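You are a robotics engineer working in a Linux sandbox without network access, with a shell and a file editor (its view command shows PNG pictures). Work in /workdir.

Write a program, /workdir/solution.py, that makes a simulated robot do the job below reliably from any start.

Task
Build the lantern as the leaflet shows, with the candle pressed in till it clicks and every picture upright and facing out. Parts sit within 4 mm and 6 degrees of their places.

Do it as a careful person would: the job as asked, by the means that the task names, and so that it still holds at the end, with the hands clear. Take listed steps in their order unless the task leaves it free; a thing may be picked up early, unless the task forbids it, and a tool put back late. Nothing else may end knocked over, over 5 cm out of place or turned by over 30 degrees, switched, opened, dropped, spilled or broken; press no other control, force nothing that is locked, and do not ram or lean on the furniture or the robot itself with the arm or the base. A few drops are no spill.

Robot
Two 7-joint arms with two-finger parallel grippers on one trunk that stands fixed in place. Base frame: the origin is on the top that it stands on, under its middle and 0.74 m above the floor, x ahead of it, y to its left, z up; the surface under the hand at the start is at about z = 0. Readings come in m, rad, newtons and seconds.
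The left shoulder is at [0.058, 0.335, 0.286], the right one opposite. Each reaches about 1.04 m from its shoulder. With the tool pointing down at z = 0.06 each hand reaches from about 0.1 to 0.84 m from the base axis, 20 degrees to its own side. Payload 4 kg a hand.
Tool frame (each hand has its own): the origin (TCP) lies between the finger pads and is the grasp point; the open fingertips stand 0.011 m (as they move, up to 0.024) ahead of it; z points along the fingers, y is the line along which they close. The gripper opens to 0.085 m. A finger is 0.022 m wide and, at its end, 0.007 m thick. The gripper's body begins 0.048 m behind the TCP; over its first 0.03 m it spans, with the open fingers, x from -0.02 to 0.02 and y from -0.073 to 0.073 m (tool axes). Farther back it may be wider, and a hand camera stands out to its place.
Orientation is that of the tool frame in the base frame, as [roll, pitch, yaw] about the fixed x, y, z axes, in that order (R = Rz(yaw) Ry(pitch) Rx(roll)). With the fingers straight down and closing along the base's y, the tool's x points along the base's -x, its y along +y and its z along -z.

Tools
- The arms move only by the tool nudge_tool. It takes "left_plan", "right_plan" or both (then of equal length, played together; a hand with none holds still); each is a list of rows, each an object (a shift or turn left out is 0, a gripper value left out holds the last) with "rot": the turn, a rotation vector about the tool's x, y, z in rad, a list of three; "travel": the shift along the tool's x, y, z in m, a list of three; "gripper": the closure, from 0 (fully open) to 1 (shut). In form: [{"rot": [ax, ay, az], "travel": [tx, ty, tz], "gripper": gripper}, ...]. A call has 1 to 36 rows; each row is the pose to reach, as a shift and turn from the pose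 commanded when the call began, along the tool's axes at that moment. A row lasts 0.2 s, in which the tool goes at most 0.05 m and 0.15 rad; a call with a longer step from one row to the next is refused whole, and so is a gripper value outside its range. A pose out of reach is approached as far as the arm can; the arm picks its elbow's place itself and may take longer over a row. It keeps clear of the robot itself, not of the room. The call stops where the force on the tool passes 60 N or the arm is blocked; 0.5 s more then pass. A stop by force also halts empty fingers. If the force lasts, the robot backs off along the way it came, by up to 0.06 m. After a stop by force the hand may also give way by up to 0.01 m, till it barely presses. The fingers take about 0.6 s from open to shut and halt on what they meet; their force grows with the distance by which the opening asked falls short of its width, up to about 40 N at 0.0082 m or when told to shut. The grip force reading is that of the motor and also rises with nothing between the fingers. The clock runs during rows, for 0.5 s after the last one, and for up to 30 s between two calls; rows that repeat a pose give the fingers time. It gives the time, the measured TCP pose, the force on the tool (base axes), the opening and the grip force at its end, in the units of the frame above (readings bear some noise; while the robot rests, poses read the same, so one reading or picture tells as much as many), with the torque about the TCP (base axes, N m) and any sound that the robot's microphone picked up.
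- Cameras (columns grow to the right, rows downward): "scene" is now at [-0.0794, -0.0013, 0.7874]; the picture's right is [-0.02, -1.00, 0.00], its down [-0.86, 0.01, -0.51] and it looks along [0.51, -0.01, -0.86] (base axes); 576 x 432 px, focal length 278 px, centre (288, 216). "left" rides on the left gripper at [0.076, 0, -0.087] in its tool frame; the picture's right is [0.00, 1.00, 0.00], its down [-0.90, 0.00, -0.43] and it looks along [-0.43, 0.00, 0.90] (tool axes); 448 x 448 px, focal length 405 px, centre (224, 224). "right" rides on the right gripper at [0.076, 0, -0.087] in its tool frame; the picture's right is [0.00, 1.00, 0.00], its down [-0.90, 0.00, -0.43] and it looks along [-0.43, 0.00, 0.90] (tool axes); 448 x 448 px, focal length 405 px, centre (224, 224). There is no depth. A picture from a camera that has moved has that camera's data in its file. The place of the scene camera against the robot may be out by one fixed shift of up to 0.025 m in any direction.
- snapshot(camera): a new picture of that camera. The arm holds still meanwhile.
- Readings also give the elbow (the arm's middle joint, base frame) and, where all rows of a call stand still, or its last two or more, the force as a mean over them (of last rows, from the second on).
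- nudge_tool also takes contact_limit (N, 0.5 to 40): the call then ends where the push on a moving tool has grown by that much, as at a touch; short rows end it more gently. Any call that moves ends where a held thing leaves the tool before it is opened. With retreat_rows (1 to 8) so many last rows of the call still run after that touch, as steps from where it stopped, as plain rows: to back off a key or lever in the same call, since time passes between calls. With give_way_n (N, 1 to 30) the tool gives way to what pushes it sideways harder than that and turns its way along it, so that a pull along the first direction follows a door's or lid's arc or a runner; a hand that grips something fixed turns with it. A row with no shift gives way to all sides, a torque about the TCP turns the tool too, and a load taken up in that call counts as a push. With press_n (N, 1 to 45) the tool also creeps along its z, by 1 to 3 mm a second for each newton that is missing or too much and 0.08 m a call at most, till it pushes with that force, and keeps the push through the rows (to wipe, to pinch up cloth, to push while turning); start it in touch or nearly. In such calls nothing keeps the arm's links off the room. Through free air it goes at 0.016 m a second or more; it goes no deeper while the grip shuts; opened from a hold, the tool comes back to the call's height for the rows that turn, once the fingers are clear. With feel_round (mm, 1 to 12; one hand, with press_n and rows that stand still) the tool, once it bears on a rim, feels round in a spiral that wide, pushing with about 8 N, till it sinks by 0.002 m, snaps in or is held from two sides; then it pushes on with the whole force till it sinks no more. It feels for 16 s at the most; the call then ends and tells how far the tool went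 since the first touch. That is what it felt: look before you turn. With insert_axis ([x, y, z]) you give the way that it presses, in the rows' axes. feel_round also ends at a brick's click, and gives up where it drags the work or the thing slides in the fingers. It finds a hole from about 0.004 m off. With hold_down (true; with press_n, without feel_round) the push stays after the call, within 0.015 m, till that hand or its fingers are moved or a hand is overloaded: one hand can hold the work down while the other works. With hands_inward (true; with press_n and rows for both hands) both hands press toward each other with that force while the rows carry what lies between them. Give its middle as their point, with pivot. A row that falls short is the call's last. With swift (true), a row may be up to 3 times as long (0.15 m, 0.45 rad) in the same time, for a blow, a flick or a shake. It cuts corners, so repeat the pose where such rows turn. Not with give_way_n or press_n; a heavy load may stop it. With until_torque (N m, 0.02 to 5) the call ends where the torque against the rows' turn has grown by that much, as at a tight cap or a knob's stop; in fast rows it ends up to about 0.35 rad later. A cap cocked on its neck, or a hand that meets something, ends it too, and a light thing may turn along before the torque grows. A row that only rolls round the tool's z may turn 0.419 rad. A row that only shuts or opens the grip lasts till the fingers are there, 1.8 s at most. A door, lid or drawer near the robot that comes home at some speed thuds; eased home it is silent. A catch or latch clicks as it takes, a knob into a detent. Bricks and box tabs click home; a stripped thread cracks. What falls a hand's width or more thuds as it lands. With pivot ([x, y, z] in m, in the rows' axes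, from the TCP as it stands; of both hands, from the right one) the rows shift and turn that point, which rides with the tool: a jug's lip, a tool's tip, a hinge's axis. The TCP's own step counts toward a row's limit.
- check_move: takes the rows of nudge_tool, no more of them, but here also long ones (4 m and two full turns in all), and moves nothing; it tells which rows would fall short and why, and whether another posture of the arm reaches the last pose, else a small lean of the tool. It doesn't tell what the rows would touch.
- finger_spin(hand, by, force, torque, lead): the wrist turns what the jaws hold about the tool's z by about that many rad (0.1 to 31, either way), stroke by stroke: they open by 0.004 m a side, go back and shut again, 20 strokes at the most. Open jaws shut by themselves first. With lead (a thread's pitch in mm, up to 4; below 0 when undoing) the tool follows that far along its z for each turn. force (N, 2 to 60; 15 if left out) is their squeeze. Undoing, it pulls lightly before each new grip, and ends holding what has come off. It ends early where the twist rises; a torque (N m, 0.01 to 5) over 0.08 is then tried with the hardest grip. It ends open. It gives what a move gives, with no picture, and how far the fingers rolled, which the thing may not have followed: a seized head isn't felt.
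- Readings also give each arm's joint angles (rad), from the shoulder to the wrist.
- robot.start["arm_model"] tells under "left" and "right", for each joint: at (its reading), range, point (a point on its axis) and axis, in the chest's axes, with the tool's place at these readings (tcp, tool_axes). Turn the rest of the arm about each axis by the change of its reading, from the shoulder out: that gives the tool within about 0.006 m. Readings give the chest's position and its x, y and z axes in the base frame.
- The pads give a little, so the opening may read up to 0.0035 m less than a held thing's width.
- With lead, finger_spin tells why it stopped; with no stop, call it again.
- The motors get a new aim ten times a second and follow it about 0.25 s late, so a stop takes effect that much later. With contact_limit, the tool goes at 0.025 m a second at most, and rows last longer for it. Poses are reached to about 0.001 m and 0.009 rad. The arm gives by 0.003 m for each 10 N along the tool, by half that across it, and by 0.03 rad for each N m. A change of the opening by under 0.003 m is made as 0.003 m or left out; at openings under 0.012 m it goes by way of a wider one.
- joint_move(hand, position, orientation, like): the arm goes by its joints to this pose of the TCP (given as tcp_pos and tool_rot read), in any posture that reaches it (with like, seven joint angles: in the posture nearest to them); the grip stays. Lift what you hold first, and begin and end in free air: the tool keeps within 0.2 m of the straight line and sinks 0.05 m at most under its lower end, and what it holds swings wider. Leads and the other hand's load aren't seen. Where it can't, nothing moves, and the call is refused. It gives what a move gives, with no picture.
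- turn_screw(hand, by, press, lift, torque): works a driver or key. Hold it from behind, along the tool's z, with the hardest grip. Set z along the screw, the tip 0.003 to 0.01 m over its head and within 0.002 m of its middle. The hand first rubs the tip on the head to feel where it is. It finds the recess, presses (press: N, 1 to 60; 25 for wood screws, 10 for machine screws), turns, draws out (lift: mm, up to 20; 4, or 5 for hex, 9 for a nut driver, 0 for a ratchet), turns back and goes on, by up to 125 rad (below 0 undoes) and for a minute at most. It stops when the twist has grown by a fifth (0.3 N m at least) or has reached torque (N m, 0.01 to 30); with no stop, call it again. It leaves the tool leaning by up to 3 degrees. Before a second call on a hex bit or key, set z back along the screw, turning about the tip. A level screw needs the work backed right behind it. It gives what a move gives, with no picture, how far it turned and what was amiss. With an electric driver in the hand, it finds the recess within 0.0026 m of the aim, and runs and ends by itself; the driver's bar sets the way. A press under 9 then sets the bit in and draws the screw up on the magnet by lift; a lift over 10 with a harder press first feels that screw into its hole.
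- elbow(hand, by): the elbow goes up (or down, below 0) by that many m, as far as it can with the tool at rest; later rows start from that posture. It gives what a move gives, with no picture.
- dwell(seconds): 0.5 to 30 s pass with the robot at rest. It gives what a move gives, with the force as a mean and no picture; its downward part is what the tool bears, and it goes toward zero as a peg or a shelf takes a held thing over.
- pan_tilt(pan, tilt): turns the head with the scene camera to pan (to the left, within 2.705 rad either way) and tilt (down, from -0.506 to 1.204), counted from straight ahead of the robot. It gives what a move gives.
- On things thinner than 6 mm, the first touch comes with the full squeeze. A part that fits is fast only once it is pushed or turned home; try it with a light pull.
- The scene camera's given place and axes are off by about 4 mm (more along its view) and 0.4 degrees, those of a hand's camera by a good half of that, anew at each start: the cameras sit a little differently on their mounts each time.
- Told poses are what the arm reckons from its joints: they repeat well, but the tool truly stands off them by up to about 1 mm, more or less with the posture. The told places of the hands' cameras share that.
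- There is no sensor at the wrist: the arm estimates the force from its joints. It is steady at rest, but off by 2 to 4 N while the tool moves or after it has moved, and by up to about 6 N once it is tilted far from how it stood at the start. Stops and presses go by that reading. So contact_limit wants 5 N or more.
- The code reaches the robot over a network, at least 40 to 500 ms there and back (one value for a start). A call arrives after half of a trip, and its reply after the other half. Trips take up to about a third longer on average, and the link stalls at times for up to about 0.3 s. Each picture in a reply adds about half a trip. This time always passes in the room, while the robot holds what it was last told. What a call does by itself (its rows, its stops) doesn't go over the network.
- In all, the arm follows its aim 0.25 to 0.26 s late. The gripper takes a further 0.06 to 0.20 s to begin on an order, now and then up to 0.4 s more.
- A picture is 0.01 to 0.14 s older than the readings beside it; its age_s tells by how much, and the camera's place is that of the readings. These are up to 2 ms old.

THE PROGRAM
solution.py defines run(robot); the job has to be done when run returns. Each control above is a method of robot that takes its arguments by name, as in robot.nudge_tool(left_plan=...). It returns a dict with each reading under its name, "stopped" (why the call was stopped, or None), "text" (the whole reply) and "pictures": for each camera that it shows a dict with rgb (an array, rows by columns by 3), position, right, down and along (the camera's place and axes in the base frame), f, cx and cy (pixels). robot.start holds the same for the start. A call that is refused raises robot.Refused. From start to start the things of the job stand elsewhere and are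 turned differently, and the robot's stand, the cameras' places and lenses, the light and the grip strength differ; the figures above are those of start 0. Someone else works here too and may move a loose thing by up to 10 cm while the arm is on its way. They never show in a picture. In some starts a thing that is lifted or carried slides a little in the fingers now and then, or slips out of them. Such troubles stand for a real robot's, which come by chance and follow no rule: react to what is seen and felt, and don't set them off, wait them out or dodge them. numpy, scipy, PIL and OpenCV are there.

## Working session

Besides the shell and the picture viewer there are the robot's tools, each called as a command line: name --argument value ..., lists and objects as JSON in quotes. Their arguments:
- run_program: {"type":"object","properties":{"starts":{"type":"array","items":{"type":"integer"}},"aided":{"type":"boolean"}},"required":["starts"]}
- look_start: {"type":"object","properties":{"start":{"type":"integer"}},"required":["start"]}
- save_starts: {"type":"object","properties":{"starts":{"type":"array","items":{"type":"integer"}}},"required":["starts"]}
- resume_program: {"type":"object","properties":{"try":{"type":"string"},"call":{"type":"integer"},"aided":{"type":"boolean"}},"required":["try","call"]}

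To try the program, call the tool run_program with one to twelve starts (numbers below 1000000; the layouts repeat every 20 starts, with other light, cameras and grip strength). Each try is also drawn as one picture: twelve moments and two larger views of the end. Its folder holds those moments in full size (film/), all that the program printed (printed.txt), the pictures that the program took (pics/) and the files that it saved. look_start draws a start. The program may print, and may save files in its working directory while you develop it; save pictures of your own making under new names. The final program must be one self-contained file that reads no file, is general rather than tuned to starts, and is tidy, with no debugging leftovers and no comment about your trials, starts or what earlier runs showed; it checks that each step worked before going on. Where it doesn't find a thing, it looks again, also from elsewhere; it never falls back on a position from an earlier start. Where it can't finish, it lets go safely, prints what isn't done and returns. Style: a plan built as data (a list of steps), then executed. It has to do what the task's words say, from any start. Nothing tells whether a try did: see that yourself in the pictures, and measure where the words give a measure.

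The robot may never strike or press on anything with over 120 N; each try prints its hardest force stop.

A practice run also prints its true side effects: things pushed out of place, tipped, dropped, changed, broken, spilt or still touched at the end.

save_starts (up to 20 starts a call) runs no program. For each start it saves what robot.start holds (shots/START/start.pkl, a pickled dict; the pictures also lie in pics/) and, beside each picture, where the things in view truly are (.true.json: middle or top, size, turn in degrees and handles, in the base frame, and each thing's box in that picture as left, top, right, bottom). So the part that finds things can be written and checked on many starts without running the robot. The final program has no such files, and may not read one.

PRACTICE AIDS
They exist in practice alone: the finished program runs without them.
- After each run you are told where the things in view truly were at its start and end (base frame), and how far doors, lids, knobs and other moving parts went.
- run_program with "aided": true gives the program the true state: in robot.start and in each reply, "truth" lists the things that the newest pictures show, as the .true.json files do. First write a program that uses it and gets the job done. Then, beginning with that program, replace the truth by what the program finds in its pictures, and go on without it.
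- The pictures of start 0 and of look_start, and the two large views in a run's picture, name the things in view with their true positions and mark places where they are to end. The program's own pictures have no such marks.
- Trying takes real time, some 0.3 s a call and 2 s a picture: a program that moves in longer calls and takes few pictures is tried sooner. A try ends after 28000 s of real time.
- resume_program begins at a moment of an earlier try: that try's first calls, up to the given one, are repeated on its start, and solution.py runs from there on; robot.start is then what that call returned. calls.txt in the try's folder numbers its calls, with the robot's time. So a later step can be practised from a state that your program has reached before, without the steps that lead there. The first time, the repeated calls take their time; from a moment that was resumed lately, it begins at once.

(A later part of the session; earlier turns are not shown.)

```bash
cd /workdir; ls; cat mk.sh; wc -l src/* dev/*; cat src/a_geom.py src/b_models.py
```

```text
__pycache__
dev
mk.sh
pics
runs
shots
solution.py
src
start0
tmp
#!/bin/sh
cd /workdir; cat src/[a-e]_*.py "$@" > solution.py; python -m py_compile solution.py && wc -l solution.py
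   183 src/a_geom.py
   105 src/b_models.py
   233 src/c_vision.py
   202 src/d_arm.py
   609 src/e_job.py
    95 dev/base.py
    25 dev/e1.py
    45 dev/e2.py
    67 dev/e3.py
    37 dev/e4.py
   102 dev/e5.py
     7 dev/ed.py
    23 dev/faces.py
     8 dev/k1.py
    12 dev/k2.py
    29 dev/kin.py
    47 dev/lib.py
    26 dev/plan.py
    12 dev/sheet.py
    12 dev/sheet2.py
    10 dev/show.py
    16 dev/t1.py
    27 dev/t10.py
    27 dev/t11.py
    33 dev/t2.py
    11 dev/t3.py
    16 dev/t4.py
    65 dev/t5.py
    40 dev/t6.py
    19 dev/t7.py
    23 dev/t8.py
    12 dev/t9.py
    76 dev/tail.py
    17 dev/x1.py
    33 dev/x2.py
    19 dev/x3.py
    20 dev/x4.py
    14 dev/zoom.py
  2357 total
"""Builds the picture lantern from its kit, in the order of the leaflet.

Parts are found by their colour and measured by laying their shapes on the edges in the hand
cameras' pictures. Each step of PLAN takes one part, sets it in and checks that it sits.
"""
import itertools
from dataclasses import dataclass
from functools import lru_cache

import cv2
import numpy as np
from scipy.spatial import ConvexHull
from scipy.spatial.transform import Rotation

PI = np.pi
MM = 0.001
QUARTERS = (0.0, PI / 2, PI, -PI / 2)


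class Mishap(Exception):
    """A step went wrong in a way that a fresh look may mend."""


class Stuck(Exception):
    """The job cannot go on."""


# ---------------------------------------------------------------- poses (4 x 4 matrices)

def shift(x=0.0, y=0.0, z=0.0):
    T = np.eye(4)
    T[:3, 3] = x, y, z
    return T


def turn(x=0.0, y=0.0, z=0.0):
    T = np.eye(4)
    T[:3, :3] = cv2.Rodrigues(np.array([x, y, z], float))[0]
    return T


def twist(v):
    return shift(*v[:3]) @ turn(*v[3:])


def apply(T, points):
    return points @ T[:3, :3].T + T[:3, 3]


def rotvec(T):
    return Rotation.from_matrix(T[:3, :3]).as_rotvec()


def placed(T, position):
    """The orientation of T at another position."""
    return shift(*(position - T[:3, 3])) @ T


def raised(T, height):
    """T, lifted to that height if it is lower."""
    return shift(z=max(0.0, height - T[2, 3])) @ T


def norm(v):
    return np.linalg.norm(v, axis=-1)


def wrap(angle, period=2 * PI):
    return (angle + period / 2) % period - period / 2


def lean(tool):
    """The angle by which a tool points away from straight down."""
    return np.arccos(np.clip(-tool[2, 2], -1, 1))


def heading(tool):
    """The turn of a tool about the vertical."""
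    return np.arctan2(-tool[1, 0] - tool[0, 1], tool[1, 1] - tool[0, 0])


inv = np.linalg.inv
DOWN = turn(y=PI)


# ---------------------------------------------------------------- shapes (given in mm)

def slab(x0, x1, y0, y1, z):
    return [(x0, y0, z), (x1, y0, z), (x1, y1, z), (x0, y1, z)]


def square(half, z, x=0.0, y=0.0):
    return slab(x - half, x + half, y - half, y + half, z)


def circle(radius, z):
    return [(radius * np.cos(a), radius * np.sin(a), z) for a in np.arange(24) * PI / 12]


def box(x0, x1, y0, y1, z0, z1):
    return slab(x0, x1, y0, y1, z0) + slab(x0, x1, y0, y1, z1)


def lathe(*profile):
    return [point for radius, z in profile for point in circle(radius, z)]


def fourfold(points):
    return [apply(turn(z=a), np.array(points, float)) for a in QUARTERS]


def along(a, b, spacing):
    """Evenly spaced points between a and b."""
    count = max(1, int(norm(b - a) / spacing))
    return a + np.outer(np.arange(count) + 0.5, b - a) / count


class Shape:
    """A union of convex solids. Pictures show the edges of the sharp ones, and the lines."""

    def __init__(self, sharp=(), plain=(), lines=(), spacing=2.0):
        self.corners = [np.array(solid, float) * MM for solid in (*sharp, *plain)]
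        self.planes, edges, skin = [], [], []
        for number, corners in enumerate(self.corners):
            hull = ConvexHull(corners)
            self.planes.append(np.unique(hull.equations.round(7), axis=0))
            for i, neighbours in enumerate(hull.neighbors):
                for j in neighbours[neighbours > i]:
                    n1, n2 = hull.equations[i, :3], hull.equations[j, :3]
                    a, b = corners[np.intersect1d(hull.simplices[i], hull.simplices[j])]
                    if n1 @ n2 < 0.9999:
                        skin += [a, b, *along(a, b, max(5 * MM, norm(b - a) / 20))]
                        if number < len(sharp):
                            edges.append((a, b, n1, n2 if n1 @ n2 > 0.8 else -n1))
        for line in lines:
            ring = np.array(line, float) * MM
            edges += [(a, b, (0, 0, 1), (0, 0, -1)) for a, b in zip(ring, np.roll(ring, 1, 0))]
        rows = []
        for a, b, n1, n2 in edges:
            points = along(a, b, spacing * MM)
            rows += [(point, (b - a) / len(points), n1, n2) for point in points]
        self.points, self.runs, self.left, self.right = np.array(rows).reshape(-1, 4, 3).transpose(1, 0, 2)
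        self.skin = np.unique(skin, axis=0)
        self.middle = (self.skin.min(0) + self.skin.max(0)) / 2
        self.radius = norm(self.skin - self.middle).max()

    def hides(self, eye, points):
        """Which sight lines from the eye to the points pass through the shape."""
        hidden = np.zeros(len(points), bool)
        for planes in self.planes:
            out = planes[:, :3] @ eye + planes[:, 3] + 0.02 * MM
            rate = (points - eye) @ planes[:, :3].T
            cross = -out / np.where(np.abs(rate) < 1e-12, 1e-12, rate)
            enter = np.where(rate <= -1e-12, cross, 0.0).max(1)
            leave = np.where(rate <= -1e-12, 1.0, cross).min(1)
            hidden |= enter < np.minimum(leave, 1.0)
        return hidden

    def distance(self, points):
        """A lower bound of each point's distance from the shape, below 0 inside it."""
        return np.min([(points @ planes[:, :3].T + planes[:, 3]).max(1) for planes in self.planes], axis=0)


@dataclass(eq=False)
class Thing:
    """A shape at a pose in the base frame."""
    shape: Shape
    pose: np.ndarray
    colour: str = ""

    @property
    def middle(self):
        return apply(self.pose, self.shape.middle)

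    def gap(self, others):
        """About the least distance to any of the others."""
        least = 0.1
        for other in others:
            if norm(self.middle - other.middle) - self.shape.radius - other.shape.radius < least:
                M = inv(other.pose) @ self.pose
                least = min(least, other.shape.distance(apply(M, self.shape.skin)).min(),
                            self.shape.distance(apply(inv(M), other.shape.skin)).min())
        return least


# ---------------------------------------------------------------- the kit and the gripper

BOARD_TOP = 0.008
HOLE = 42
GROUND = Thing(Shape(plain=[box(-1000, 1000, -1000, 1000, -100, 0)]), np.eye(4))
BOARD = Shape(plain=[box(-150, 150, -380, 380, 0, 8)], lines=[slab(-150, 150, -380, 380, 8)], spacing=8)
LEAFLET_ZONE = Shape(plain=[slab(165, 450, -400, 400, 0) + slab(220, 450, -400, 400, 280)])
BASE = Shape(plain=[square(57.4, 0) + square(57.4, 24) + square(56, 26), lathe((14.9, 26), (14.9, 34))],
             lines=[square(57.6, 25), circle(15, 34), *fourfold(square(5.5, 26, HOLE, HOLE))])
POST = Shape([*fourfold(slab(1.8, 8, 1.8, 8, 18) + slab(1.8, 8, 1.8, 8, 103.5) + slab(3.2, 7.3, 3.2, 7.3, 107.4)),
              square(5, 0) + square(5.4, 18), square(4, 18) + square(4, 107.4)])
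PANEL = Shape([box(-1.5, 1.5, -37.5, 37.5, 0, 88)], spacing=1.5)
CANDLE = Shape([lathe((19, 8), (19, 27.8), (17.8, 29)), lathe((10.5, 0), (10.5, 8)),
                lathe((3.2, 29), (6, 35), (4, 44.5), (1, 52))])
ROOF = Shape([square(61, 11) + square(9.5, 41)], spacing=3,
             plain=[square(56, 0) + square(56, 11), lathe((9, 41), (9, 58)), lathe((10.8, 58), (10.3, 61), (3, 67))])


def draw_motif():
    """The ink of a panel's picture (two trees, a house, the moon), by z and y + 40 in mm."""
    ink = np.zeros((88, 80), np.float32)
    for outline in ([(-19, 63), (-28, 20), (-10, 20)], [(-6, 52), (-11, 22), (-1, 22)],
                    [(15, 42), (4, 31), (6, 16), (25, 16), (27, 31)], [(19, 75), (22, 68), (17, 61), (20, 68)]):
        cv2.fillPoly(ink, [np.int32(outline) + [40, 0]], 1.0)
    return cv2.GaussianBlur(ink, (0, 0), 1.5)


MOTIF = draw_motif()


def fingertip(opening):
    """How far the fingertips stand ahead of the TCP."""
    return 0.057 * np.sqrt(1 - ((opening / 2 - 0.005) / 0.057) ** 2) - 0.033


@lru_cache(maxsize=None)
def gripper(opening, whole=True):
    """The fingers in the tool frame at an opening in mm; if whole, with body, wrist and camera."""
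    w, tip = opening / 2, fingertip(opening * MM) / MM
    pad = box(-11, 11, w, w + 7.5, tip - 38, tip)
    link = slab(-14, 14, w + 6, w + 11, tip - 18) + slab(-14, 14, w + 1, w + 19, tip - 44)
    knuckle = slab(-20, 20, w + 1, w + 19, tip - 44) + slab(-20, 20, 5, 70, -80)
    fingers = [np.array(solid) * [1, side, 1] for solid in (pad, link, knuckle) for side in (1, -1)]
    rest = [box(-20, 20, -45, 45, -80, -48), lathe((47, -300), (47, -80)), box(40, 96, -24, 24, -125, -78)]
    return Shape(plain=fingers + rest * whole)


@dataclass(eq=False)
class Grip:
    """A way to hold a part: the tool's pose on it, and whether the part can be set in from it."""
    pose: np.ndarray
    width: float
    opening: float
    final: bool
    cost: float


def grips(pivot, reach, width, opening, headings, tilts, final=True, cost=0.0):
    """Grips about a pivot in the part (y, z), which lies that far ahead of the TCP; all in mm."""
    return [Grip(shift(0, *np.multiply(pivot, MM)) @ turn(z=h) @ DOWN @ turn(y=t) @ shift(z=-reach * MM),
                 width * MM, opening * MM, final, cost)
            for h in headings for t in sorted({*tilts, *(-t for t in tilts)})]


@dataclass(eq=False)
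class Kind:
    """A kind of part. Its frame stands at its foot, z up; a panel's picture faces its x."""
    name: str
    shape: Shape
    colour: str
    count: int
    turns: tuple        # turns about z that leave it as good as before
    grips: list
    lead: float         # length of the guided way into its seat
    depth: float        # how far past its seat the hand aims; below 0 it slides the rest by itself
    push: float         # force that sets it in
    crown: float        # height of the face that the fingertips may press on
    holder: Shape = None


SLIGHT = (0.0, 0.12, 0.25)
FACES = (PI / 2, -PI / 2)
KINDS = {kind.name: kind for kind in (
    Kind("base", BASE, "brown", 1, QUARTERS, [], 0, 0, 0, 0),
    Kind("roof", ROOF, "brown", 1, QUARTERS,
         grips((0, 59), 6, 21.6, 50, QUARTERS, SLIGHT + (0.45,)),
         0.008, 0.007, 10, 0.067),
    Kind("post", POST, "brown", 4, QUARTERS,
         grips((0, 90), 4, 16, 34, QUARTERS, SLIGHT + (0.5,))
         + [grip for z in (88, 70) for grip in grips((0, z), 23, 16, 30, QUARTERS, (0.8, 0.95), True, 0.5)]
         + [grip for z in (50, 40, 30, 20) for grip in
            grips((0, z), 16, 16, 30, QUARTERS, (PI / 2, 1.2, 1.9), False, (50 - z) / 100)],
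         0.018, 0.007, 12, 0.1075, Shape(plain=[square(9.5, 0) + square(9.5, 17.9)])),
    Kind("panel", PANEL, "white", 4, (0.0,),
         grips((0, 74), 4, 3, 25, FACES, SLIGHT + (0.4,))
         + [grip for z in (44, 32, 56, 20, 68, 12) for reach in (7, 10.7) for grip in
            grips((0, z), reach, 75, 83, (0, PI), (PI / 2,), False, abs(z - 44) / 100 + reach / 100)],
         0.090, -0.020, 12, 0.088, Shape(plain=[box(-4.5, 4.5, -41, 41, 0, 12)])),
    Kind("candle", CANDLE, "white", 1, tuple(np.arange(8) * PI / 4),
         grips((0, 19), 10, 38, 66, QUARTERS, SLIGHT + (0.55, 0.8, 1.0))
         + grips((0, 17), 12, 38, 56, QUARTERS, (PI / 2, 1.9), False),
         0.008, 0.012, 25, 0.029, Shape(plain=[lathe((15, 0), (15, 7))])),
)}
```

```bash
cd /workdir; cat src/c_vision.py src/d_arm.py
```

```text
# ---------------------------------------------------------------- seeing

class View:
    """One picture. With an arm, it takes that arm's camera correction and is partly hidden by its fingers."""

    def __init__(self, picture, arm=None):
        axes = np.array([picture[k] for k in ("right", "down", "along")]).T
        self.told = shift(*picture["position"]) @ turn(*rotvec(axes))
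        self.arm = arm
        self.fingers = [Thing(gripper(round(arm.opening / MM), False), arm.tool)] if arm else []
        self.f, self.centre = picture["f"], np.array([picture["cx"], picture["cy"]]) - 0.5
        rgb = cv2.GaussianBlur(np.asarray(picture["rgb"], np.float32), (0, 0), 0.8)
        self.size = np.array(rgb.shape[1::-1])
        self.contrast = rgb @ np.float32([[0.3, 1.5, 0], [0.4, -1.5, 0.7], [0.3, 0, -0.7]])
        log = np.log(rgb + 8)
        tone = np.array([log[..., 0] - log[..., 1], log[..., 2] - log[..., 1], log.mean(2)])
        board = tone[0] < np.percentile(tone[0], 2) + 0.12
        red, blue, self.light = tone - np.median(tone[:, board], axis=1)[:, None, None]
        green = red < 0.1
        brown = ~green & (self.light < np.minimum(4 * red - 1.35, 0.35))
        self.colours = dict(green=green, brown=brown, white=~green & ~brown & (red - blue < 0.28))

    @property
    def camera(self):
        return self.told @ self.arm.mount if self.arm else self.told

    def pixels(self, seen):
        """The pixels of points given in the camera's frame."""
        return self.f * seen[..., :2] / np.maximum(seen[..., 2:], 1e-3) + self.centre

    def project(self, points):
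        return self.pixels(apply(inv(self.camera), points))

    def ground(self, pixels, height):
        """Where the sight lines through the pixels meet a level plane."""
        rays = np.c_[(pixels - self.centre) / self.f, np.ones(len(pixels))] @ self.camera[:3, :3].T
        return self.camera[:3, 3] + rays * (height - self.camera[2, 3]) / rays[:, 2:]

    def read(self, image, points):
        """The values of an image at the points' pixels; outside it, those of its rim."""
        at = np.clip(self.project(points) + 0.5, 0, self.size - 1).astype(int)
        return image[at[..., 1], at[..., 0]]

    def cover(self, things):
        """The pixels that the things may take up."""
        mask = np.zeros(self.light.shape, np.uint8)
        for thing in things:
            for corners in thing.shape.corners:
                seen = apply(inv(self.camera) @ thing.pose, corners)
                if seen[:, 2].max() > 0.01:
                    outline = self.pixels(seen[seen[:, 2] > 0.01]).clip(-4000, 4000)
                    cv2.fillConvexPoly(mask, cv2.convexHull(np.int32(outline.round())), 1)
        return cv2.dilate(mask, np.ones((7, 7), np.uint8)) > 0

    def evidence(self, colour, others):
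        """1 where something new has that colour, -1 where nothing has, 0 where that can't be told."""
        image = np.where(self.colours[colour], 1.0, np.where(self.cover(others), 0.0, -1.0))
        image[self.cover(self.fingers + [thing for thing in others if thing.colour == colour])] = 0
        image = cv2.GaussianBlur(np.float32(image), (0, 0), 1.0)
        image[[0, -1]] = image[:, [0, -1]] = 0
        return image

    def free(self, points, others):
        """Which points lie in the picture and behind none of the others."""
        at = self.project(points)
        free = (at > 4).all(1) & (at < self.size - 5).all(1)
        for other in self.fingers + list(others):
            local = inv(other.pose)
            free[free] = ~other.shape.hides(apply(local, self.camera[:3, 3]), apply(local, points[free]))
        return free

    def samples(self, things, others):
        """The points and runs of the things' edges that this picture should show."""
        points, runs = [], []
        for thing in things:
            shape = thing.shape
            sight = (inv(thing.pose) @ self.camera)[:3, 3] - shape.points
            outline = (sight * shape.left).sum(1) * (sight * shape.right).sum(1) < 0
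            points.append(apply(thing.pose, shape.points[outline]))
            runs.append(shape.runs[outline] @ thing.pose[:3, :3].T)
        points, runs = np.vstack(points), np.vstack(runs)
        free = self.free(points, [*things, *others])
        return points[free], runs[free]

    def match(self, points, runs, M, reach):
        """Find the picture's edge beside each sample; M takes the samples into the camera's frame."""
        at = self.pixels(apply(M, points))
        run = self.pixels(apply(M, points + runs)) - at
        length = norm(run) + 1e-9
        across = run[:, ::-1] * [1, -1] / length[:, None]
        steps = np.arange(-reach - 1, reach + 1.1, 0.5)
        profile = np.mean([cv2.remap(self.contrast, np.float32((at + s * run)[:, None] + steps[:, None] * across[:, None]),
                                     None, cv2.INTER_CUBIC, borderMode=cv2.BORDER_REPLICATE)
                           for s in (-0.3, 0.0, 0.3)], axis=0)
        slope = norm(profile[:, 2:] - profile[:, :-2])
        before, here, after, steps = slope[:, :-2], slope[:, 1:-1], slope[:, 2:], steps[2:-2]
        merit = np.sqrt(here) * ((here >= before) & (here > after)) * np.exp(-(steps / reach) ** 2)
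        best = np.arange(len(at)), merit.argmax(1)
        before, here, after = before[best], here[best], after[best]
        offset = steps[best[1]] + 0.25 * (after - before) / np.maximum(2 * here - before - after, 1e-6)
        length = np.minimum(length, 4.0) / 4
        weight = (merit[best] > 0) * np.clip((here - 2) / 6, 0, 1) * length
        return at + np.clip(offset, -reach, reach)[:, None] * across, across, weight, length


def adjust(things, views, others, to_camera, spread, reaches):
    """Find the numbers x, expected within spread, that lay the things' edges on those of the pictures.

    to_camera(x, view) takes the things into that camera's frame. Also gives the share of edges found.
    """
    spread = np.array(spread, float)
    x = np.zeros(len(spread))
    used = [(view, *view.samples(things, others)) for view in views]
    used = [entry for entry in used if len(entry[1]) >= 20]
    if not used:
        return x, 0.0
    for reach in reaches:
        found = [view.match(points, runs, to_camera(x * spread, view), reach) for view, points, runs in used]
        target, across, weight, length = map(np.concatenate, zip(*found))

        def miss(x):
            at = [view.pixels(apply(to_camera(x * spread, view), points)) for view, points, _ in used]
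            return ((np.vstack(at) - target) * across).sum(1)

        error = miss(x)
        slopes = np.stack([miss(x + 0.01 * unit) - error for unit in np.eye(len(x))], 1) / 0.01
        step = np.zeros(len(x))
        for scale in np.geomspace(reach / 2, 0.5 + reach / 10, 6):
            trust = weight / (1 + ((error + slopes @ step) / scale) ** 2)
            step = -np.linalg.solve(slopes.T * trust @ slopes + np.eye(len(x)), slopes.T @ (trust * error) + x)
        x += step
    return x * spread, float(weight @ np.exp(-miss(x) ** 2) / length.sum())


def fit(things, views, others, frame, spread, reaches=(5, 3, 2, 2)):
    """The move that lays the things, as one body, on the pictures, and the share of their edges found.

    spread holds the doubt in shift along and turn about the axes of frame.
    """
    back = inv(frame)
    x, share = adjust(things, views, others, lambda x, view: inv(view.camera) @ frame @ twist(x) @ back,
                      spread, reaches)
    return frame @ twist(x) @ back, share


def grid(centre, radius, depth=0.0):
    """Points 5 mm apart round a centre, that far to the sides and that far up and down."""
    axes = [np.arange(-half, half + MM, 0.005) for half in (radius, radius, depth)]
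    return centre + np.stack(np.meshgrid(*axes), -1).reshape(-1, 3)


@lru_cache(maxsize=None)
def probes(shape):
    """Points just inside a shape's surface, and points just outside it."""
    rng = np.random.default_rng(0)
    points = rng.uniform(shape.skin.min(0) - 7 * MM, shape.skin.max(0) + 7 * MM, (20000, 3))
    distance = shape.distance(points)
    return points[(distance < 0) & (distance > -4 * MM)][:100], points[(distance > 3 * MM) & (distance < 7 * MM)][:100]


def search(kind, views, others, spots, standing):
    """Likely poses of a part with its middle near one of the spots, best first, by its colour in the pictures."""
    rng = np.random.default_rng(0)
    shape = kind.shape
    maps = [(view, view.evidence(kind.colour, others)) for view in views]

    def merit(R, t):
        inside, outside = (points @ R.as_matrix().transpose(0, 2, 1) + t[:, None]
                           for points in np.subtract(probes(shape), shape.middle))
        total = sum(view.read(image, inside).mean(1) - 0.5 * view.read(image, outside).clip(0).mean(1)
                    for view, image in maps)
        return total - len(maps) * np.maximum(0, -inside[..., 2].min(1)) / 0.01

    if standing:
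        spots = spots * [1, 1, 0] + [0, 0, BOARD_TOP + shape.middle[2]]
    votes = np.array([view.read(cv2.dilate(image, np.ones((5, 5))), spots) for view, image in maps])
    spots = spots[(votes.min(0) > -0.5) & ((votes > 0.5).sum(0) >= min(2, len(maps)))]
    if not len(spots):
        return []
    count = min(40000, 60 * len(spots))
    t = spots[rng.integers(len(spots), size=count)]
    R = Rotation.from_rotvec(rng.uniform(-PI, PI, (count, 1)) * [0, 0, 1])
    if not standing:
        tips = np.where(rng.random((count, 1)) < 0.5, rng.choice(QUARTERS, (count, 1)), rng.uniform(0, PI, (count, 1)))
        spins = np.where(rng.random((count, 1)) < 0.6, 0.0, rng.uniform(-PI, PI, (count, 1)))
        R = R * Rotation.from_rotvec(tips * [0, 1, 0]) * Rotation.from_rotvec(spins * [0, 0, 1])
    scores = np.concatenate([merit(R[i:i + 2000], t[i:i + 2000]) for i in range(0, count, 2000)])
    chosen = []
    for i in np.argsort(-scores)[:5000]:
        if len(chosen) < 60 and (norm(t[chosen] - t[i]) < 0.03).sum() < (3 if standing else 12):
            chosen.append(i)
    R, t, scores = R[chosen], t[chosen], scores[chosen]
    free = np.array([[1, 1, 0], [0, 0, 1]]) if standing else np.ones((2, 3))
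    for size in np.geomspace(0.006, 0.0004, 150):
        moves = rng.normal(0, size, (2, len(t), 3)) * free[:, None] * (rng.random((2, len(t), 3)) < 0.5)
        R2, t2 = Rotation.from_rotvec(moves[1] * 30) * R, t + moves[0]
        scores2 = merit(R2, t2)
        better = scores2 > scores
        R = Rotation.from_quat(np.where(better[:, None], R2.as_quat(), R.as_quat()))
        t, scores = np.where(better[:, None], t2, t), np.maximum(scores, scores2)
    return [shift(*t[i]) @ turn(*R[int(i)].as_rotvec()) @ shift(*-shape.middle)
            for i in np.argsort(-scores) if scores[i] > 0.15]


def shows_holes(pose, view):
    """Whether a view shows the four dark post holes of a base at that pose."""
    holes = np.array([[x, y, 26] for x in (-HOLE, HOLE) for y in (-HOLE, HOLE)]) * MM
    dark = view.read(cv2.erode(view.light, np.ones((7, 7))), apply(pose, holes))
    return np.median(view.read(view.light, apply(pose, holes * [0.65, 0.65, 1])) - dark) > 0.6


def motif_score(pose, view, others):
    """How well a view shows the motif, upright, on the x face of a panel at that pose: up to 1."""
    eye = (inv(pose) @ view.camera)[:3, 3] - PANEL.middle
    y, z = np.mgrid[-31:32:2, 15:80:2].reshape(2, -1)
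    points = apply(pose, np.c_[np.full(len(y), 1.5), y, z] * MM)
    free = view.free(points, others)
    if eye[0] < 0.15 * norm(eye) or free.mean() < 0.4:
        return 0.0
    y, z = y[free], z[free]
    shading = np.linalg.qr(np.c_[y ** 0, y, z, z * z, z ** 3])[0]
    inks = [MOTIF[z + dz, y + dy + 40] for dy in (-2, 0, 2) for dz in (-3, 0, 3)]
    seen, *inks = (v - shading @ (shading.T @ v) for v in (-view.read(view.light, points[free]), *inks))
    return max(seen @ ink / norm(ink) for ink in inks) / np.hypot(norm(seen), 0.02 * np.sqrt(len(y)))


def read_picture(pose, views, others):
    """A panel's pose with its picture upright on its x face, or None if the picture isn't seen."""
    ways = [pose @ flip @ turn(z=a) for flip in (np.eye(4), shift(z=0.088) @ turn(x=PI)) for a in (0, PI)]
    scores = [max((motif_score(way, view, others) for view in views), default=0.0) for way in ways]
    return ways[np.argmax(scores)] if max(scores) > 0.33 else None


# ---------------------------------------------------------------- moving

TRAVEL = 0.26
PARKS = {"left": (0.38, 0.26, 0.30), "right": (0.30, -0.58, 0.30)}
EYE, GAZE = np.array([0.076, 0.0, -0.087]), np.array([-0.43, 0.0, 0.903])


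class Link:
    """The line to the robot; it keeps the last readings and what has been heard."""

    def __init__(self, robot):
        self.robot, self.readings, self.clicked = robot, robot.start, False

    def call(self, control, tries=1, **arguments):
        try:
            reply = getattr(self.robot, control)(**arguments)
        except self.robot.Refused as refusal:
            if tries > 1:
                return self.call(control, tries - 1, **arguments)
            raise Mishap(f"{control} was refused: {refusal}") from refusal
        if "left_tcp_pos" in reply:
            self.readings = reply
        heard = [line for line in reply["text"].splitlines() if line.startswith("heard")]
        self.clicked |= any("snap" in line or "click" in line for line in heard)
        return reply


class Arm:
    """One arm with its gripper and camera."""

    def __init__(self, link, name):
        self.link, self.name, self.side = link, name, 1 if name == "left" else -1
        start = link.robot.start
        model = {key: np.array(start["arm_model"][name][key], float)
                 for key in ("at", "range", "point", "axis", "tcp", "tool_axes")}
        chest = shift(*start["chest position"]) @ turn(*rotvec(np.array(start["chest axes"]).T))
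        self.rest, self.limits = model["at"], model["range"]
        self.points = apply(chest, model["point"])
        self.axes = model["axis"] @ chest[:3, :3].T / norm(model["axis"])[:, None]
        self.rest_tool = chest @ shift(*model["tcp"]) @ turn(*rotvec(model["tool_axes"].T))
        self.aim = self.tool            # the pose last commanded
        self.mount = np.eye(4)          # the camera's true pose against its told one
        self.held = self.grasp = None   # the part in the hand, and its pose in the tool frame
        self.held_width = 0.0

    @property
    def tool(self):
        readings = self.link.readings
        angles = Rotation.from_euler("xyz", readings[self.name + "_tool_rot"])
        return shift(*readings[self.name + "_tcp_pos"]) @ turn(*angles.as_rotvec())

    @property
    def opening(self):
        return float(np.clip(self.link.readings[self.name + "_grip_width"], 0, 0.085))

    @property
    def hand(self):
        return Thing(gripper(round(self.opening / MM)), self.tool)

    def forward(self, angles):
        """The tool's pose and the joints' points and axes at these joint angles."""
        T, points, axes = np.eye(4), [], []
        for point, axis, angle in zip(self.points, self.axes, angles - self.rest):
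            points.append(apply(T, point))
            axes.append(T[:3, :3] @ axis)
            T = T @ shift(*point) @ turn(*axis * angle) @ shift(*-point)
        return T @ self.rest_tool, np.array(points), np.array(axes)

    def swing(self, T):
        """The first and last joint's angles for a tool pose, with the elbow up."""
        x, y, _ = T[:3, 3] - 0.31 * T[:3, 2] - self.points[0]
        first = np.arctan2(-self.side * y, x)
        return first, wrap(PI - self.side * heading(T) - first)

    def posture(self, T):
        """Joint angles that reach a pose with the elbow up and not far out, or None."""
        first, last = self.swing(T)
        angles = np.array([first, 0.5, 0.0, 1.7, 0.0, 0.9, last])
        for _ in range(40):
            tool, points, axes = self.forward(angles)
            error = np.r_[T[:3, 3] - tool[:3, 3], 0.3 * rotvec(T @ inv(tool)), -0.05 * angles[2]]
            if norm(error) < 2e-4:
                inside = (angles > self.limits[:, 0] + 0.04) & (angles < self.limits[:, 1] - 0.04)
                tucked = self.side * (points[3, 1] - points[0, 1]) < (0.08 if self.side > 0 else 0.3)
                return angles if inside.all() and abs(angles[6]) < 2.8 and tucked else None
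            slopes = np.vstack([np.cross(axes, tool[:3, 3] - points).T, 0.3 * axes.T, 0.05 * np.eye(7)[2]])
            step = np.linalg.solve(slopes.T @ slopes + 1e-5 * np.eye(7), slopes.T @ error)
            angles = angles + step * min(1.0, 0.4 / np.abs(step).max())
        return None

    def reaches(self, *poses):
        return all(self.posture(T) is not None for T in poses)

    def route(self, start, goal, step):
        """Poses on the straight way to a goal, turning the way round that the wrist allows."""
        spin = self.side * (sum(self.swing(start)) - sum(self.swing(goal)))
        rest = rotvec(inv(turn(z=spin) @ start) @ goal)
        way = goal[:3, 3] - start[:3, 3]
        count = int(max(norm(way) / step, (abs(spin) + norm(rest)) / 0.13)) + 1
        return [placed(turn(z=s * spin) @ start @ turn(*s * rest), start[:3, 3] + s * way)
                for s in np.arange(1, count + 1) / count]

    def send(self, poses, **options):
        """Play poses as rows. Tells why the tool did not get to the last one, if it did not."""
        moves = [inv(self.aim) @ T for T in poses]
        rows = [{"travel": move[:3, 3].tolist(), "rot": rotvec(move).tolist()} for move in moves]
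        stopped = self.link.call("nudge_tool", **{self.name + "_plan": rows}, **options)["stopped"]
        miss = inv(self.tool) @ poses[-1]
        if not stopped and (norm(miss[:3, 3]) > 0.02 or norm(rotvec(miss)) > 0.08):
            stopped = "out of reach"
        self.aim = self.tool if stopped else poses[-1]
        self.check_hold()
        return stopped

    def glide(self, goal, step=0.03):
        """Go to a pose in a straight line."""
        poses = self.route(self.aim, goal, step)
        for i in range(0, len(poses), 18):
            stopped = self.send(poses[i:i + 18])
            if stopped:
                raise Mishap(f"the {self.name} arm fell short: {stopped}")

    def slide(self, way, step=0.03):
        """Shift the tool along the base's axes."""
        self.glide(shift(*way) @ self.aim, step)

    def feel(self, way, force):
        """Shift the tool slowly till it pushes with that force. Tells whether it came to that."""
        start, way = self.aim, np.array(way, float)
        count = min(36, int(norm(way) / 0.004) + 1)
        stopped = self.send([shift(*way * i / count) @ start for i in range(1, count + 1)], contact_limit=force)
        if stopped:
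            self.aim = shift(*way * (way @ (self.tool - start)[:3, 3]) / (way @ way)) @ start
        return bool(stopped)

    @property
    def safe_height(self):
        return TRAVEL + 0.06 * bool(self.held)

    def rise(self):
        if self.aim[2, 3] < self.safe_height - 0.02:
            self.glide(raised(self.aim, self.safe_height))

    def jump(self, T):
        """Go by the joints, high over everything, to above a pose."""
        T = raised(T, self.safe_height)
        angles = self.posture(T)
        if angles is None:
            raise Mishap(f"the {self.name} arm cannot reach there")
        self.rise()
        stopped = self.link.call("joint_move", tries=3, hand=self.name, position=T[:3, 3].tolist(),
                                 orientation=Rotation.from_matrix(T[:3, :3]).as_euler("xyz").tolist(),
                                 like=angles.tolist())["stopped"]
        self.aim = self.tool if stopped else T
        self.check_hold()
        if stopped:
            raise Mishap(f"the {self.name} arm was stopped: {stopped}")

    def park(self):
        home = shift(*PARKS[self.name]) @ turn(z=self.side * PI / 2) @ DOWN
        if norm((self.tool - home)[:3, 3]) > 0.03:
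            self.jump(home)

    def set_opening(self, opening):
        self.link.call("nudge_tool", **{self.name + "_plan": [{"gripper": float(1 - min(opening / 0.085, 1))}]})

    def check_hold(self):
        """Keep the held part's pose up to date, and notice when it has gone."""
        part = self.held
        if part:
            part.pose = self.tool @ self.grasp
            if self.opening < 0.5 * self.held_width:
                self.held, part.lost = None, True
                raise Mishap(f"the {part.kind.name} slipped out of the {self.name} hand")

    def look(self):
        return View(self.link.call("snapshot", camera=self.name)["pictures"][self.name], self)

    def vantages(self, point, distance, count, obstacles):
        """Up to count poses, spread round a point, from which the camera looks at it."""
        poses = [shift(*point) @ turn(z=a) @ DOWN @ shift(*-EYE - distance * GAZE) for a in np.arange(12) * PI / 6]
        poses = [T for T in poses if self.reaches(T, raised(T, TRAVEL)) and Thing(gripper(85), T).gap(obstacles) > 0.015]
        poses.sort(key=lambda T: -sum(self.swing(T)))
        return [poses[i] for i in sorted({k * len(poses) // count for k in range(count)})] if poses else []

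    def look_from(self, poses):
        """Pictures, with the fingers wide open, from those of the poses that the arm gets to."""
        views, near = [], False
        for T in poses:
            try:
                if not near:
                    self.jump(T)
                if self.opening < 0.08:
                    self.set_opening(0.085)
                self.glide(T, step=0.04)
                views.append(self.look())
                near = True
            except Mishap:
                near = False
        return views
```

```bash
cd /workdir; cat src/e_job.py | head -330
```

```text
# ---------------------------------------------------------------- the job

@dataclass(eq=False)
class Part(Thing):
    """A part of the kit, as far as it is known."""
    kind: Kind = None
    source: np.ndarray = None   # where it was last taken up
    lost: bool = False
    oriented: bool = True       # false for a panel whose picture has not been seen


@dataclass
class Step:
    """Set a part of a kind into its seat, which is given in the frame of the lantern's base."""
    name: str
    kind: str
    seat: np.ndarray


@dataclass
class Choice:
    """Which arm takes a part by which grip and, for a final grip, the seat turned to suit it."""
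    arm: Arm
    grip: Grip
    seat: np.ndarray


def corner(x, y):
    return shift(x * HOLE * MM, y * HOLE * MM, 0.008)


def wall(facing):
    return turn(z=facing) @ shift(HOLE * MM, 0, 0.026)


PLAN = [
    Step("candle", "candle", shift(z=0.027)),
    Step("front right post", "post", corner(-1, -1)),
    Step("back right post", "post", corner(1, -1)),
    Step("front left post", "post", corner(-1, 1)),
    Step("back left post", "post", corner(1, 1)),
    Step("back panel", "panel", wall(0)),
    Step("left panel", "panel", wall(PI / 2)),
    Step("right panel", "panel", wall(-PI / 2)),
    Step("front panel", "panel", wall(PI)),
    Step("roof", "roof", shift(z=0.108)),
]

ATTEMPTS = 8
HOVER = 0.02
APPROACH = 0.055
GOOD_FIT = 0.4
TRIAL_OFFSETS = [(0, 0), (0, 0), (1, 0), (-1, 0), (0, 1), (0, -1)]
MEETING_POINTS = [(0.40, -0.05, 0.25), (0.40, -0.15, 0.25), (0.42, 0.03, 0.25)]


def level(T, period):
    """A standing thing's pose, flat on the board and turned as little as its symmetry allows."""
    return shift(T[0, 3], T[1, 3], BOARD_TOP) @ turn(z=wrap(np.arctan2(T[1, 0], T[0, 0]), period))


def likenesses(kind, standing):
    """Changes of pose that a part's outline hardly shows."""
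    about = shift(*kind.shape.middle)
    spins = [turn(z=a) for a in np.arange(4) * PI / 8] if kind.name == "post" else [np.eye(4)]
    tip = {"post": PI, "candle": PI, "panel": PI / 2}.get(kind.name)
    tips = [np.eye(4)] + ([about @ turn(x=tip) @ inv(about)] if tip and not standing else [])
    return [a @ b for a in tips for b in spins]


def recognise(kind, views, others, spots, standing, count=1, least=GOOD_FIT):
    """Up to count poses of parts of that kind near the spots, the best fitting first."""
    tilt = 0.03 if kind.name == "panel" else 0.003
    spread = [0.004, 0.004, 1e-5, tilt, tilt, 0.1] if standing else [0.004] * 3 + [0.1] * 3
    tried, fits, poses = [], [], []
    for guess in search(kind, views, others, spots, standing) if views else []:
        marks = apply(guess, kind.shape.skin)
        if len(tried) < count + 3 and all(kind.shape.distance(apply(inv(T), marks)).max() > 0.004 for T in tried):
            tried.append(guess)
            for pose in (guess @ likeness for likeness in likenesses(kind, standing)):
                for reaches in ((6, 4, 3), (3, 2)):
                    hiding = others + ([Thing(kind.holder, pose)] if standing and kind.holder else [])
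                    frame = pose if standing else pose @ shift(*kind.shape.middle)
                    move, share = fit([Thing(kind.shape, pose)], views, hiding, frame, spread, reaches)
                    pose = move @ pose
                fits.append((share, pose))
    for share, pose in sorted(fits, key=lambda entry: -entry[0]):
        if share > least and all(norm((pose - T)[:3, 3]) > 0.03 for T in poses):
            poses.append(pose)
    return poses[:count]


class Builder:
    """Knows where everything is, and carries out the steps."""

    def __init__(self, robot):
        self.link = Link(robot)
        self.arms = [Arm(self.link, "right"), Arm(self.link, "left")]
        self.board = self.base = None
        self.fixtures, self.loose, self.built = [], [], []

    # ------------------------------------------------------------ what stands where

    def things(self, *without):
        every = [self.base, *self.built, *self.loose, *self.fixtures]
        return [t for t in every if t and t not in without and not getattr(t, "lost", False)]

    def other(self, arm):
        return self.arms[1 - self.arms.index(arm)]

    def scenery(self, arm, *without):
        """What may hide a part from this arm's camera."""
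        return self.things(*without) + [self.other(arm).hand]

    def obstacles(self, arm, *without):
        """What this arm has to keep away from, but for the ground."""
        giver = [self.other(arm).hand] if self.other(arm).held else []
        return self.things(*without) + giver + [Thing(LEAFLET_ZONE, self.board.pose)]

    def look_round(self, point, distance, count=3, arm=None):
        """Pictures of a point from several sides, by the given arm or else the better placed one."""
        arms = [arm] if arm else sorted(self.arms, key=lambda a: -a.side * (point[1] + 0.1))
        options = [(a, a.vantages(point, distance, count, self.obstacles(a))) for a in arms]
        arm, poses = max(options, key=lambda option: len(option[1]))
        if not self.other(arm).held:
            self.other(arm).park()
        return arm.look_from(poses)

    def spots(self, centre, radius, depth=0.0, margin=0.0):
        """Points round a centre that lie over the board, or within a margin of it but short of the leaflet."""
        spots = grid(centre, radius, depth)
        x, y, z = apply(inv(self.board.pose), spots).T
        return spots[(x > -0.15 - margin) & (x < 0.17) & (np.abs(y) < 0.38 + margin) & (z > 0)]

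    def find_board(self):
        """The kit board and the likely places of the lantern's base, from the head camera."""
        for pan, tilt in ((0.0, 1.05), (0.4, 0.95), (-0.4, 0.95), (0.0, 0.75)):
            self.link.call("pan_tilt", pan=pan, tilt=tilt)
            view = View(self.link.call("snapshot", camera="scene")["pictures"]["scene"])
            green = cv2.morphologyEx(np.uint8(view.colours["green"]), cv2.MORPH_OPEN, np.ones((3, 3)))
            for outline in cv2.findContours(green, cv2.RETR_EXTERNAL, cv2.CHAIN_APPROX_NONE)[0]:
                rim = np.float32(view.ground(outline[:, 0], BOARD_TOP)[:, :2])
                centre, (length, width), angle = cv2.minAreaRect(rim)
                if abs(min(length, width) - 0.30) < 0.06 and abs(max(length, width) - 0.76) < 0.12:
                    yaw = wrap(np.radians(angle) + PI / 2 * (length > width), PI)
                    self.board = Thing(BOARD, shift(*centre) @ turn(z=yaw))
                    guesses = search(KINDS["base"], [view], [], self.spots(self.board.middle, 0.4), True)
                    return [T[:3, 3] for T in guesses] + [self.board.middle]
        raise Stuck("the kit board is not in sight")

    def find_base(self, guesses):
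        """Look at the likely places till the base is there."""
        seen = []
        for guess in guesses:
            if all(norm(guess - place) > 0.06 for place in seen):
                seen.append(guess)
                views = self.look_round(guess, 0.32, 1, self.arms[0])
                for pose in recognise(KINDS["base"], views, [], self.spots(guess, 0.12), True, 2, 0.3):
                    if shows_holes(pose, views[0]):
                        return Thing(BASE, level(pose, PI / 2), "brown")
        raise Mishap("the lantern's base is not in sight")

    def calibrate(self, arm):
        """Find how a hand camera sits on its mount, from pictures of the base. Gives those of the kit."""
        near = self.look_round(apply(self.base.pose, np.array([0, 0, 0.026])), 0.24, 4, arm)
        far = self.look_round(apply(self.board.pose, np.array([0, 0.2 * arm.side, 0.03])), 0.45, 3, arm)
        frame = self.base.pose

        def to_camera(x, view):
            return inv(view.told @ twist(x[:6])) @ frame @ twist(x[6:]) @ inv(frame)

        spread = [0.003] * 3 + [0.005] * 3 + [0.01, 0.01, 0.0002, 0.0005, 0.0005, 0.05]
        x, share = adjust([self.base], near + far, [], to_camera, spread, (16, 10, 6, 4, 3, 2, 2))
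        if share < 0.6 or len(near) < 3:
            raise Mishap("the base was not where it had been")
        arm.mount, self.base.pose = twist(x[:6]), level(frame @ twist(x[6:]), PI / 2)
        return far

    def find_parts(self, kind, views):
        """Take down the parts of a kind that stand on the board and are not known yet."""
        missing = kind.count - sum(part.kind is kind for part in self.loose)
        spots = self.spots(self.board.middle, 0.4)
        for pose in recognise(kind, views, self.things(), spots, True, missing) if missing else []:
            if Thing(kind.shape, pose).gap(self.things()) > 0:
                self.fixtures += [Thing(kind.holder, level(pose, 2 * PI))] if kind.holder else []
                self.loose.append(Part(kind.shape, pose, kind.colour, kind))
                self.note(self.loose[-1], pose, views)

    def survey(self):
        """Find the board, the base and every part."""
        for arm in self.arms:
            arm.park()
        self.base, self.fixtures, self.loose = None, [], []
        self.base = self.find_base(self.find_board())
        views = [view for arm in self.arms for view in self.calibrate(arm)]
        spread = [0.02, 0.02, 0.0005, 0.001, 0.001, 0.03]
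        move, share = fit([self.board], views, [], self.board.pose, spread, (40, 20, 10, 5, 3))
        if share > GOOD_FIT:
            self.board.pose = move @ self.board.pose
        kinds = list(KINDS.values())[1:]
        for y in (None, 0.25, -0.25, 0.0):
            if len(self.loose) < len(PLAN):
                views = views if y is None else self.look_round(apply(self.board.pose, np.array([0, y, 0.03])), 0.4, 4)
                for kind in kinds:
                    self.find_parts(kind, views)
        for kind in kinds:
            missing = kind.count - sum(part.kind is kind for part in self.loose)
            self.loose += [Part(kind.shape, self.board.pose, kind.colour, kind, lost=True) for _ in range(missing)]
        return True

    def note(self, part, pose, views):
        """Take down a part's pose; for a panel, also which way its picture stands."""
        if part.kind.name == "panel":
            upright = read_picture(pose, views, self.things(part) + [arm.hand for arm in self.arms if arm.held])
            part.oriented = upright is not None
            pose = upright if part.oriented else pose
        if part.kind.name == "candle":
            lying = abs(pose[2, 2]) < 0.95
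            pose = pose @ turn(z=np.arctan2(pose[2, 1], pose[2, 0]) if lying else np.arctan2(pose[0, 1], pose[0, 0]))
        part.pose, part.lost = pose, False

    def find_again(self, part):
        """Look for a part round its last known place, then all over the table."""
        sweep = [apply(self.board.pose, np.array([x, y, 0])) for x in (0, -0.15) for y in (0, -0.3, 0.3)]
        for place in [part.middle * [1, 1, 0], *sweep]:
            views = self.look_round(place + [0, 0, 0.02], 0.45)
            self.follow_base(views)
            others = self.things(part)
            for margin in (0.01, 0.3):
                spots = self.spots(place + [0, 0, 0.079], 0.25, 0.075, margin)
                for guess in recognise(part.kind, views, others, spots, False, 2, 0.3):
                    middle = apply(guess, part.shape.middle)
                    close = self.look_round(middle, 0.28)
                    for pose in recognise(part.kind, close, others, grid(middle, 0.03, 0.03), False, 1, 0.55):
                        found = Thing(part.shape, pose)
                        if abs(found.gap([*others, self.board, GROUND])) < 0.008:
                            return self.note(part, pose, close + views)
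        raise Mishap(f"the {part.kind.name} is nowhere in sight")

    def follow_base(self, views, *hiding):
        """Measure the base, with all that is built on it, anew. Tells whether the pictures show it."""
        lantern = [self.base, *self.built]
        others = self.things(*lantern, *hiding) + list(hiding)
        frame = level(self.base.pose, 2 * PI)
        move, share = fit(lantern, views, others, frame, [0.002, 0.002, 0.0003, 0.001, 0.001, 0.015], (8, 5, 3, 2, 2))
        if share >= GOOD_FIT:
            self.move_lantern(level(move @ frame, 2 * PI))
        return share >= GOOD_FIT

    def find_lantern(self, arm):
        """Look for the base with this arm, when it is no longer where it stood."""
        old = self.base.pose
        others = self.things(self.base, *self.built)
        for place in (self.base.middle, *(apply(self.board.pose, np.array([0, y, 0.02])) for y in (-0.2, 0.2))):
            self.other(arm).park()
            views = self.look_round(place, 0.42, 3, arm)
            for pose in recognise(KINDS["base"], views, others, self.spots(place, 0.2), True, 2, 0.3):
                self.move_lantern(old @ level(inv(old) @ pose, PI / 2) @ shift(z=-BOARD_TOP))
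                if self.follow_base(views):
                    return arm.park()
            self.move_lantern(old)
        raise Mishap("the lantern's base is no longer in sight")

    def move_lantern(self, pose):
        move = pose @ inv(self.base.pose)
        for thing in (self.base, *self.built):
            thing.pose = move @ thing.pose

    # ------------------------------------------------------------ choosing how to take a part

    def is_clear(self, arm, part, tool, opening, margin):
        """Whether the hand has room at a pose; its fingertips may just bear on the ground."""
        hand = Thing(gripper(round(opening / MM)), tool)
        return hand.gap([self.board, GROUND]) > -2.2 * MM and hand.gap(self.obstacles(arm, part)) > margin

    def can_take(self, arm, part, grip):
        tool = part.pose @ grip.pose
        way = [tool @ shift(z=-back) for back in (0, 0.015, 0.035, APPROACH)]
        return (all(self.is_clear(arm, part, T, grip.opening, 0.5 * MM) for T in way)
                and self.is_clear(arm, part, tool, grip.width, 0.0)
                and arm.reaches(tool, way[-1], raised(way[-1], TRAVEL), raised(tool, 0.22)))

    def can_set(self, arm, part, seat, grip):
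        tool = self.base.pose @ seat @ grip.pose
        return self.is_clear(arm, part, tool, grip.opening, 2 * MM) and arm.reaches(tool, raised(tool, TRAVEL))

    def final_choice(self, part, step, arms):
        """The easiest way to take a part so that it can be set in at once, or None."""
        options = []
        for arm, grip, angle in itertools.product(arms, part.kind.grips, part.kind.turns):
            seat = step.seat @ turn(z=angle)
            start, end = part.pose @ grip.pose, self.base.pose @ seat @ grip.pose
            if grip.final and lean(start) < 1.1:
                wrists = np.array([arm.swing(start)[1], arm.swing(end)[1]])
                inward = end[:3, 0] @ (self.base.middle - end[:3, 3])
                cost = (grip.cost + 3 * (lean(start) + lean(end)) + 0.1 * np.abs(wrists).sum() + 0.1 * np.ptp(wrists)
                        - 10 * inward - 5 * arm.side * (start[1, 3] + 0.05))
                options.append((cost, Choice(arm, grip, seat)))
        takes = lru_cache(maxsize=None)(lambda arm, grip: self.can_take(arm, part, grip))
        return next((c for _, c in sorted(options, key=lambda option: option[0])
                     if takes(c.arm, c.grip) and self.can_set(c.arm, part, c.seat, c.grip)), None)

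    def meeting(self, giver, grasp):
        """A pose in which one hand can hold a part out to the other, or None."""
        options = []
        for point, yaw in itertools.product(MEETING_POINTS, np.arange(8) * PI / 4):
            tool = shift(*point) @ turn(z=yaw) @ inv(grasp)
            if tool[1, 2] * giver.side < -0.4:
                options.append((tool[1, 2] * giver.side - 0.5 * tool[0, 2], tool))
        return next((tool for _, tool in sorted(options, key=lambda option: option[0])
                     if giver.reaches(tool, tool @ shift(z=-0.08))), None)

    def passing_choice(self, part):
        """The easiest way to take a part that lies badly, to pass it to the other hand, or None."""
        options = [(grip.cost + lean(tool) + 0.05 * abs(arm.swing(tool)[1]) - arm.side * (tool[1, 3] + 0.05), arm, grip)
                   for arm in self.arms for grip in part.kind.grips for tool in [part.pose @ grip.pose]
                   if not grip.final and lean(tool) < 1.0]
        return next((Choice(arm, grip, None) for _, arm, grip in sorted(options, key=lambda option: option[0])
                     if self.can_take(arm, part, grip)
                     and self.meeting(arm, inv(grip.pose)) is not None), None)

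    # ------------------------------------------------------------ handling a part

    def take(self, part, arm, grip):
        """Look at a part from close by, and close the fingers on it."""
        giver = self.other(arm)
        if not giver.held:
            giver.park()
```

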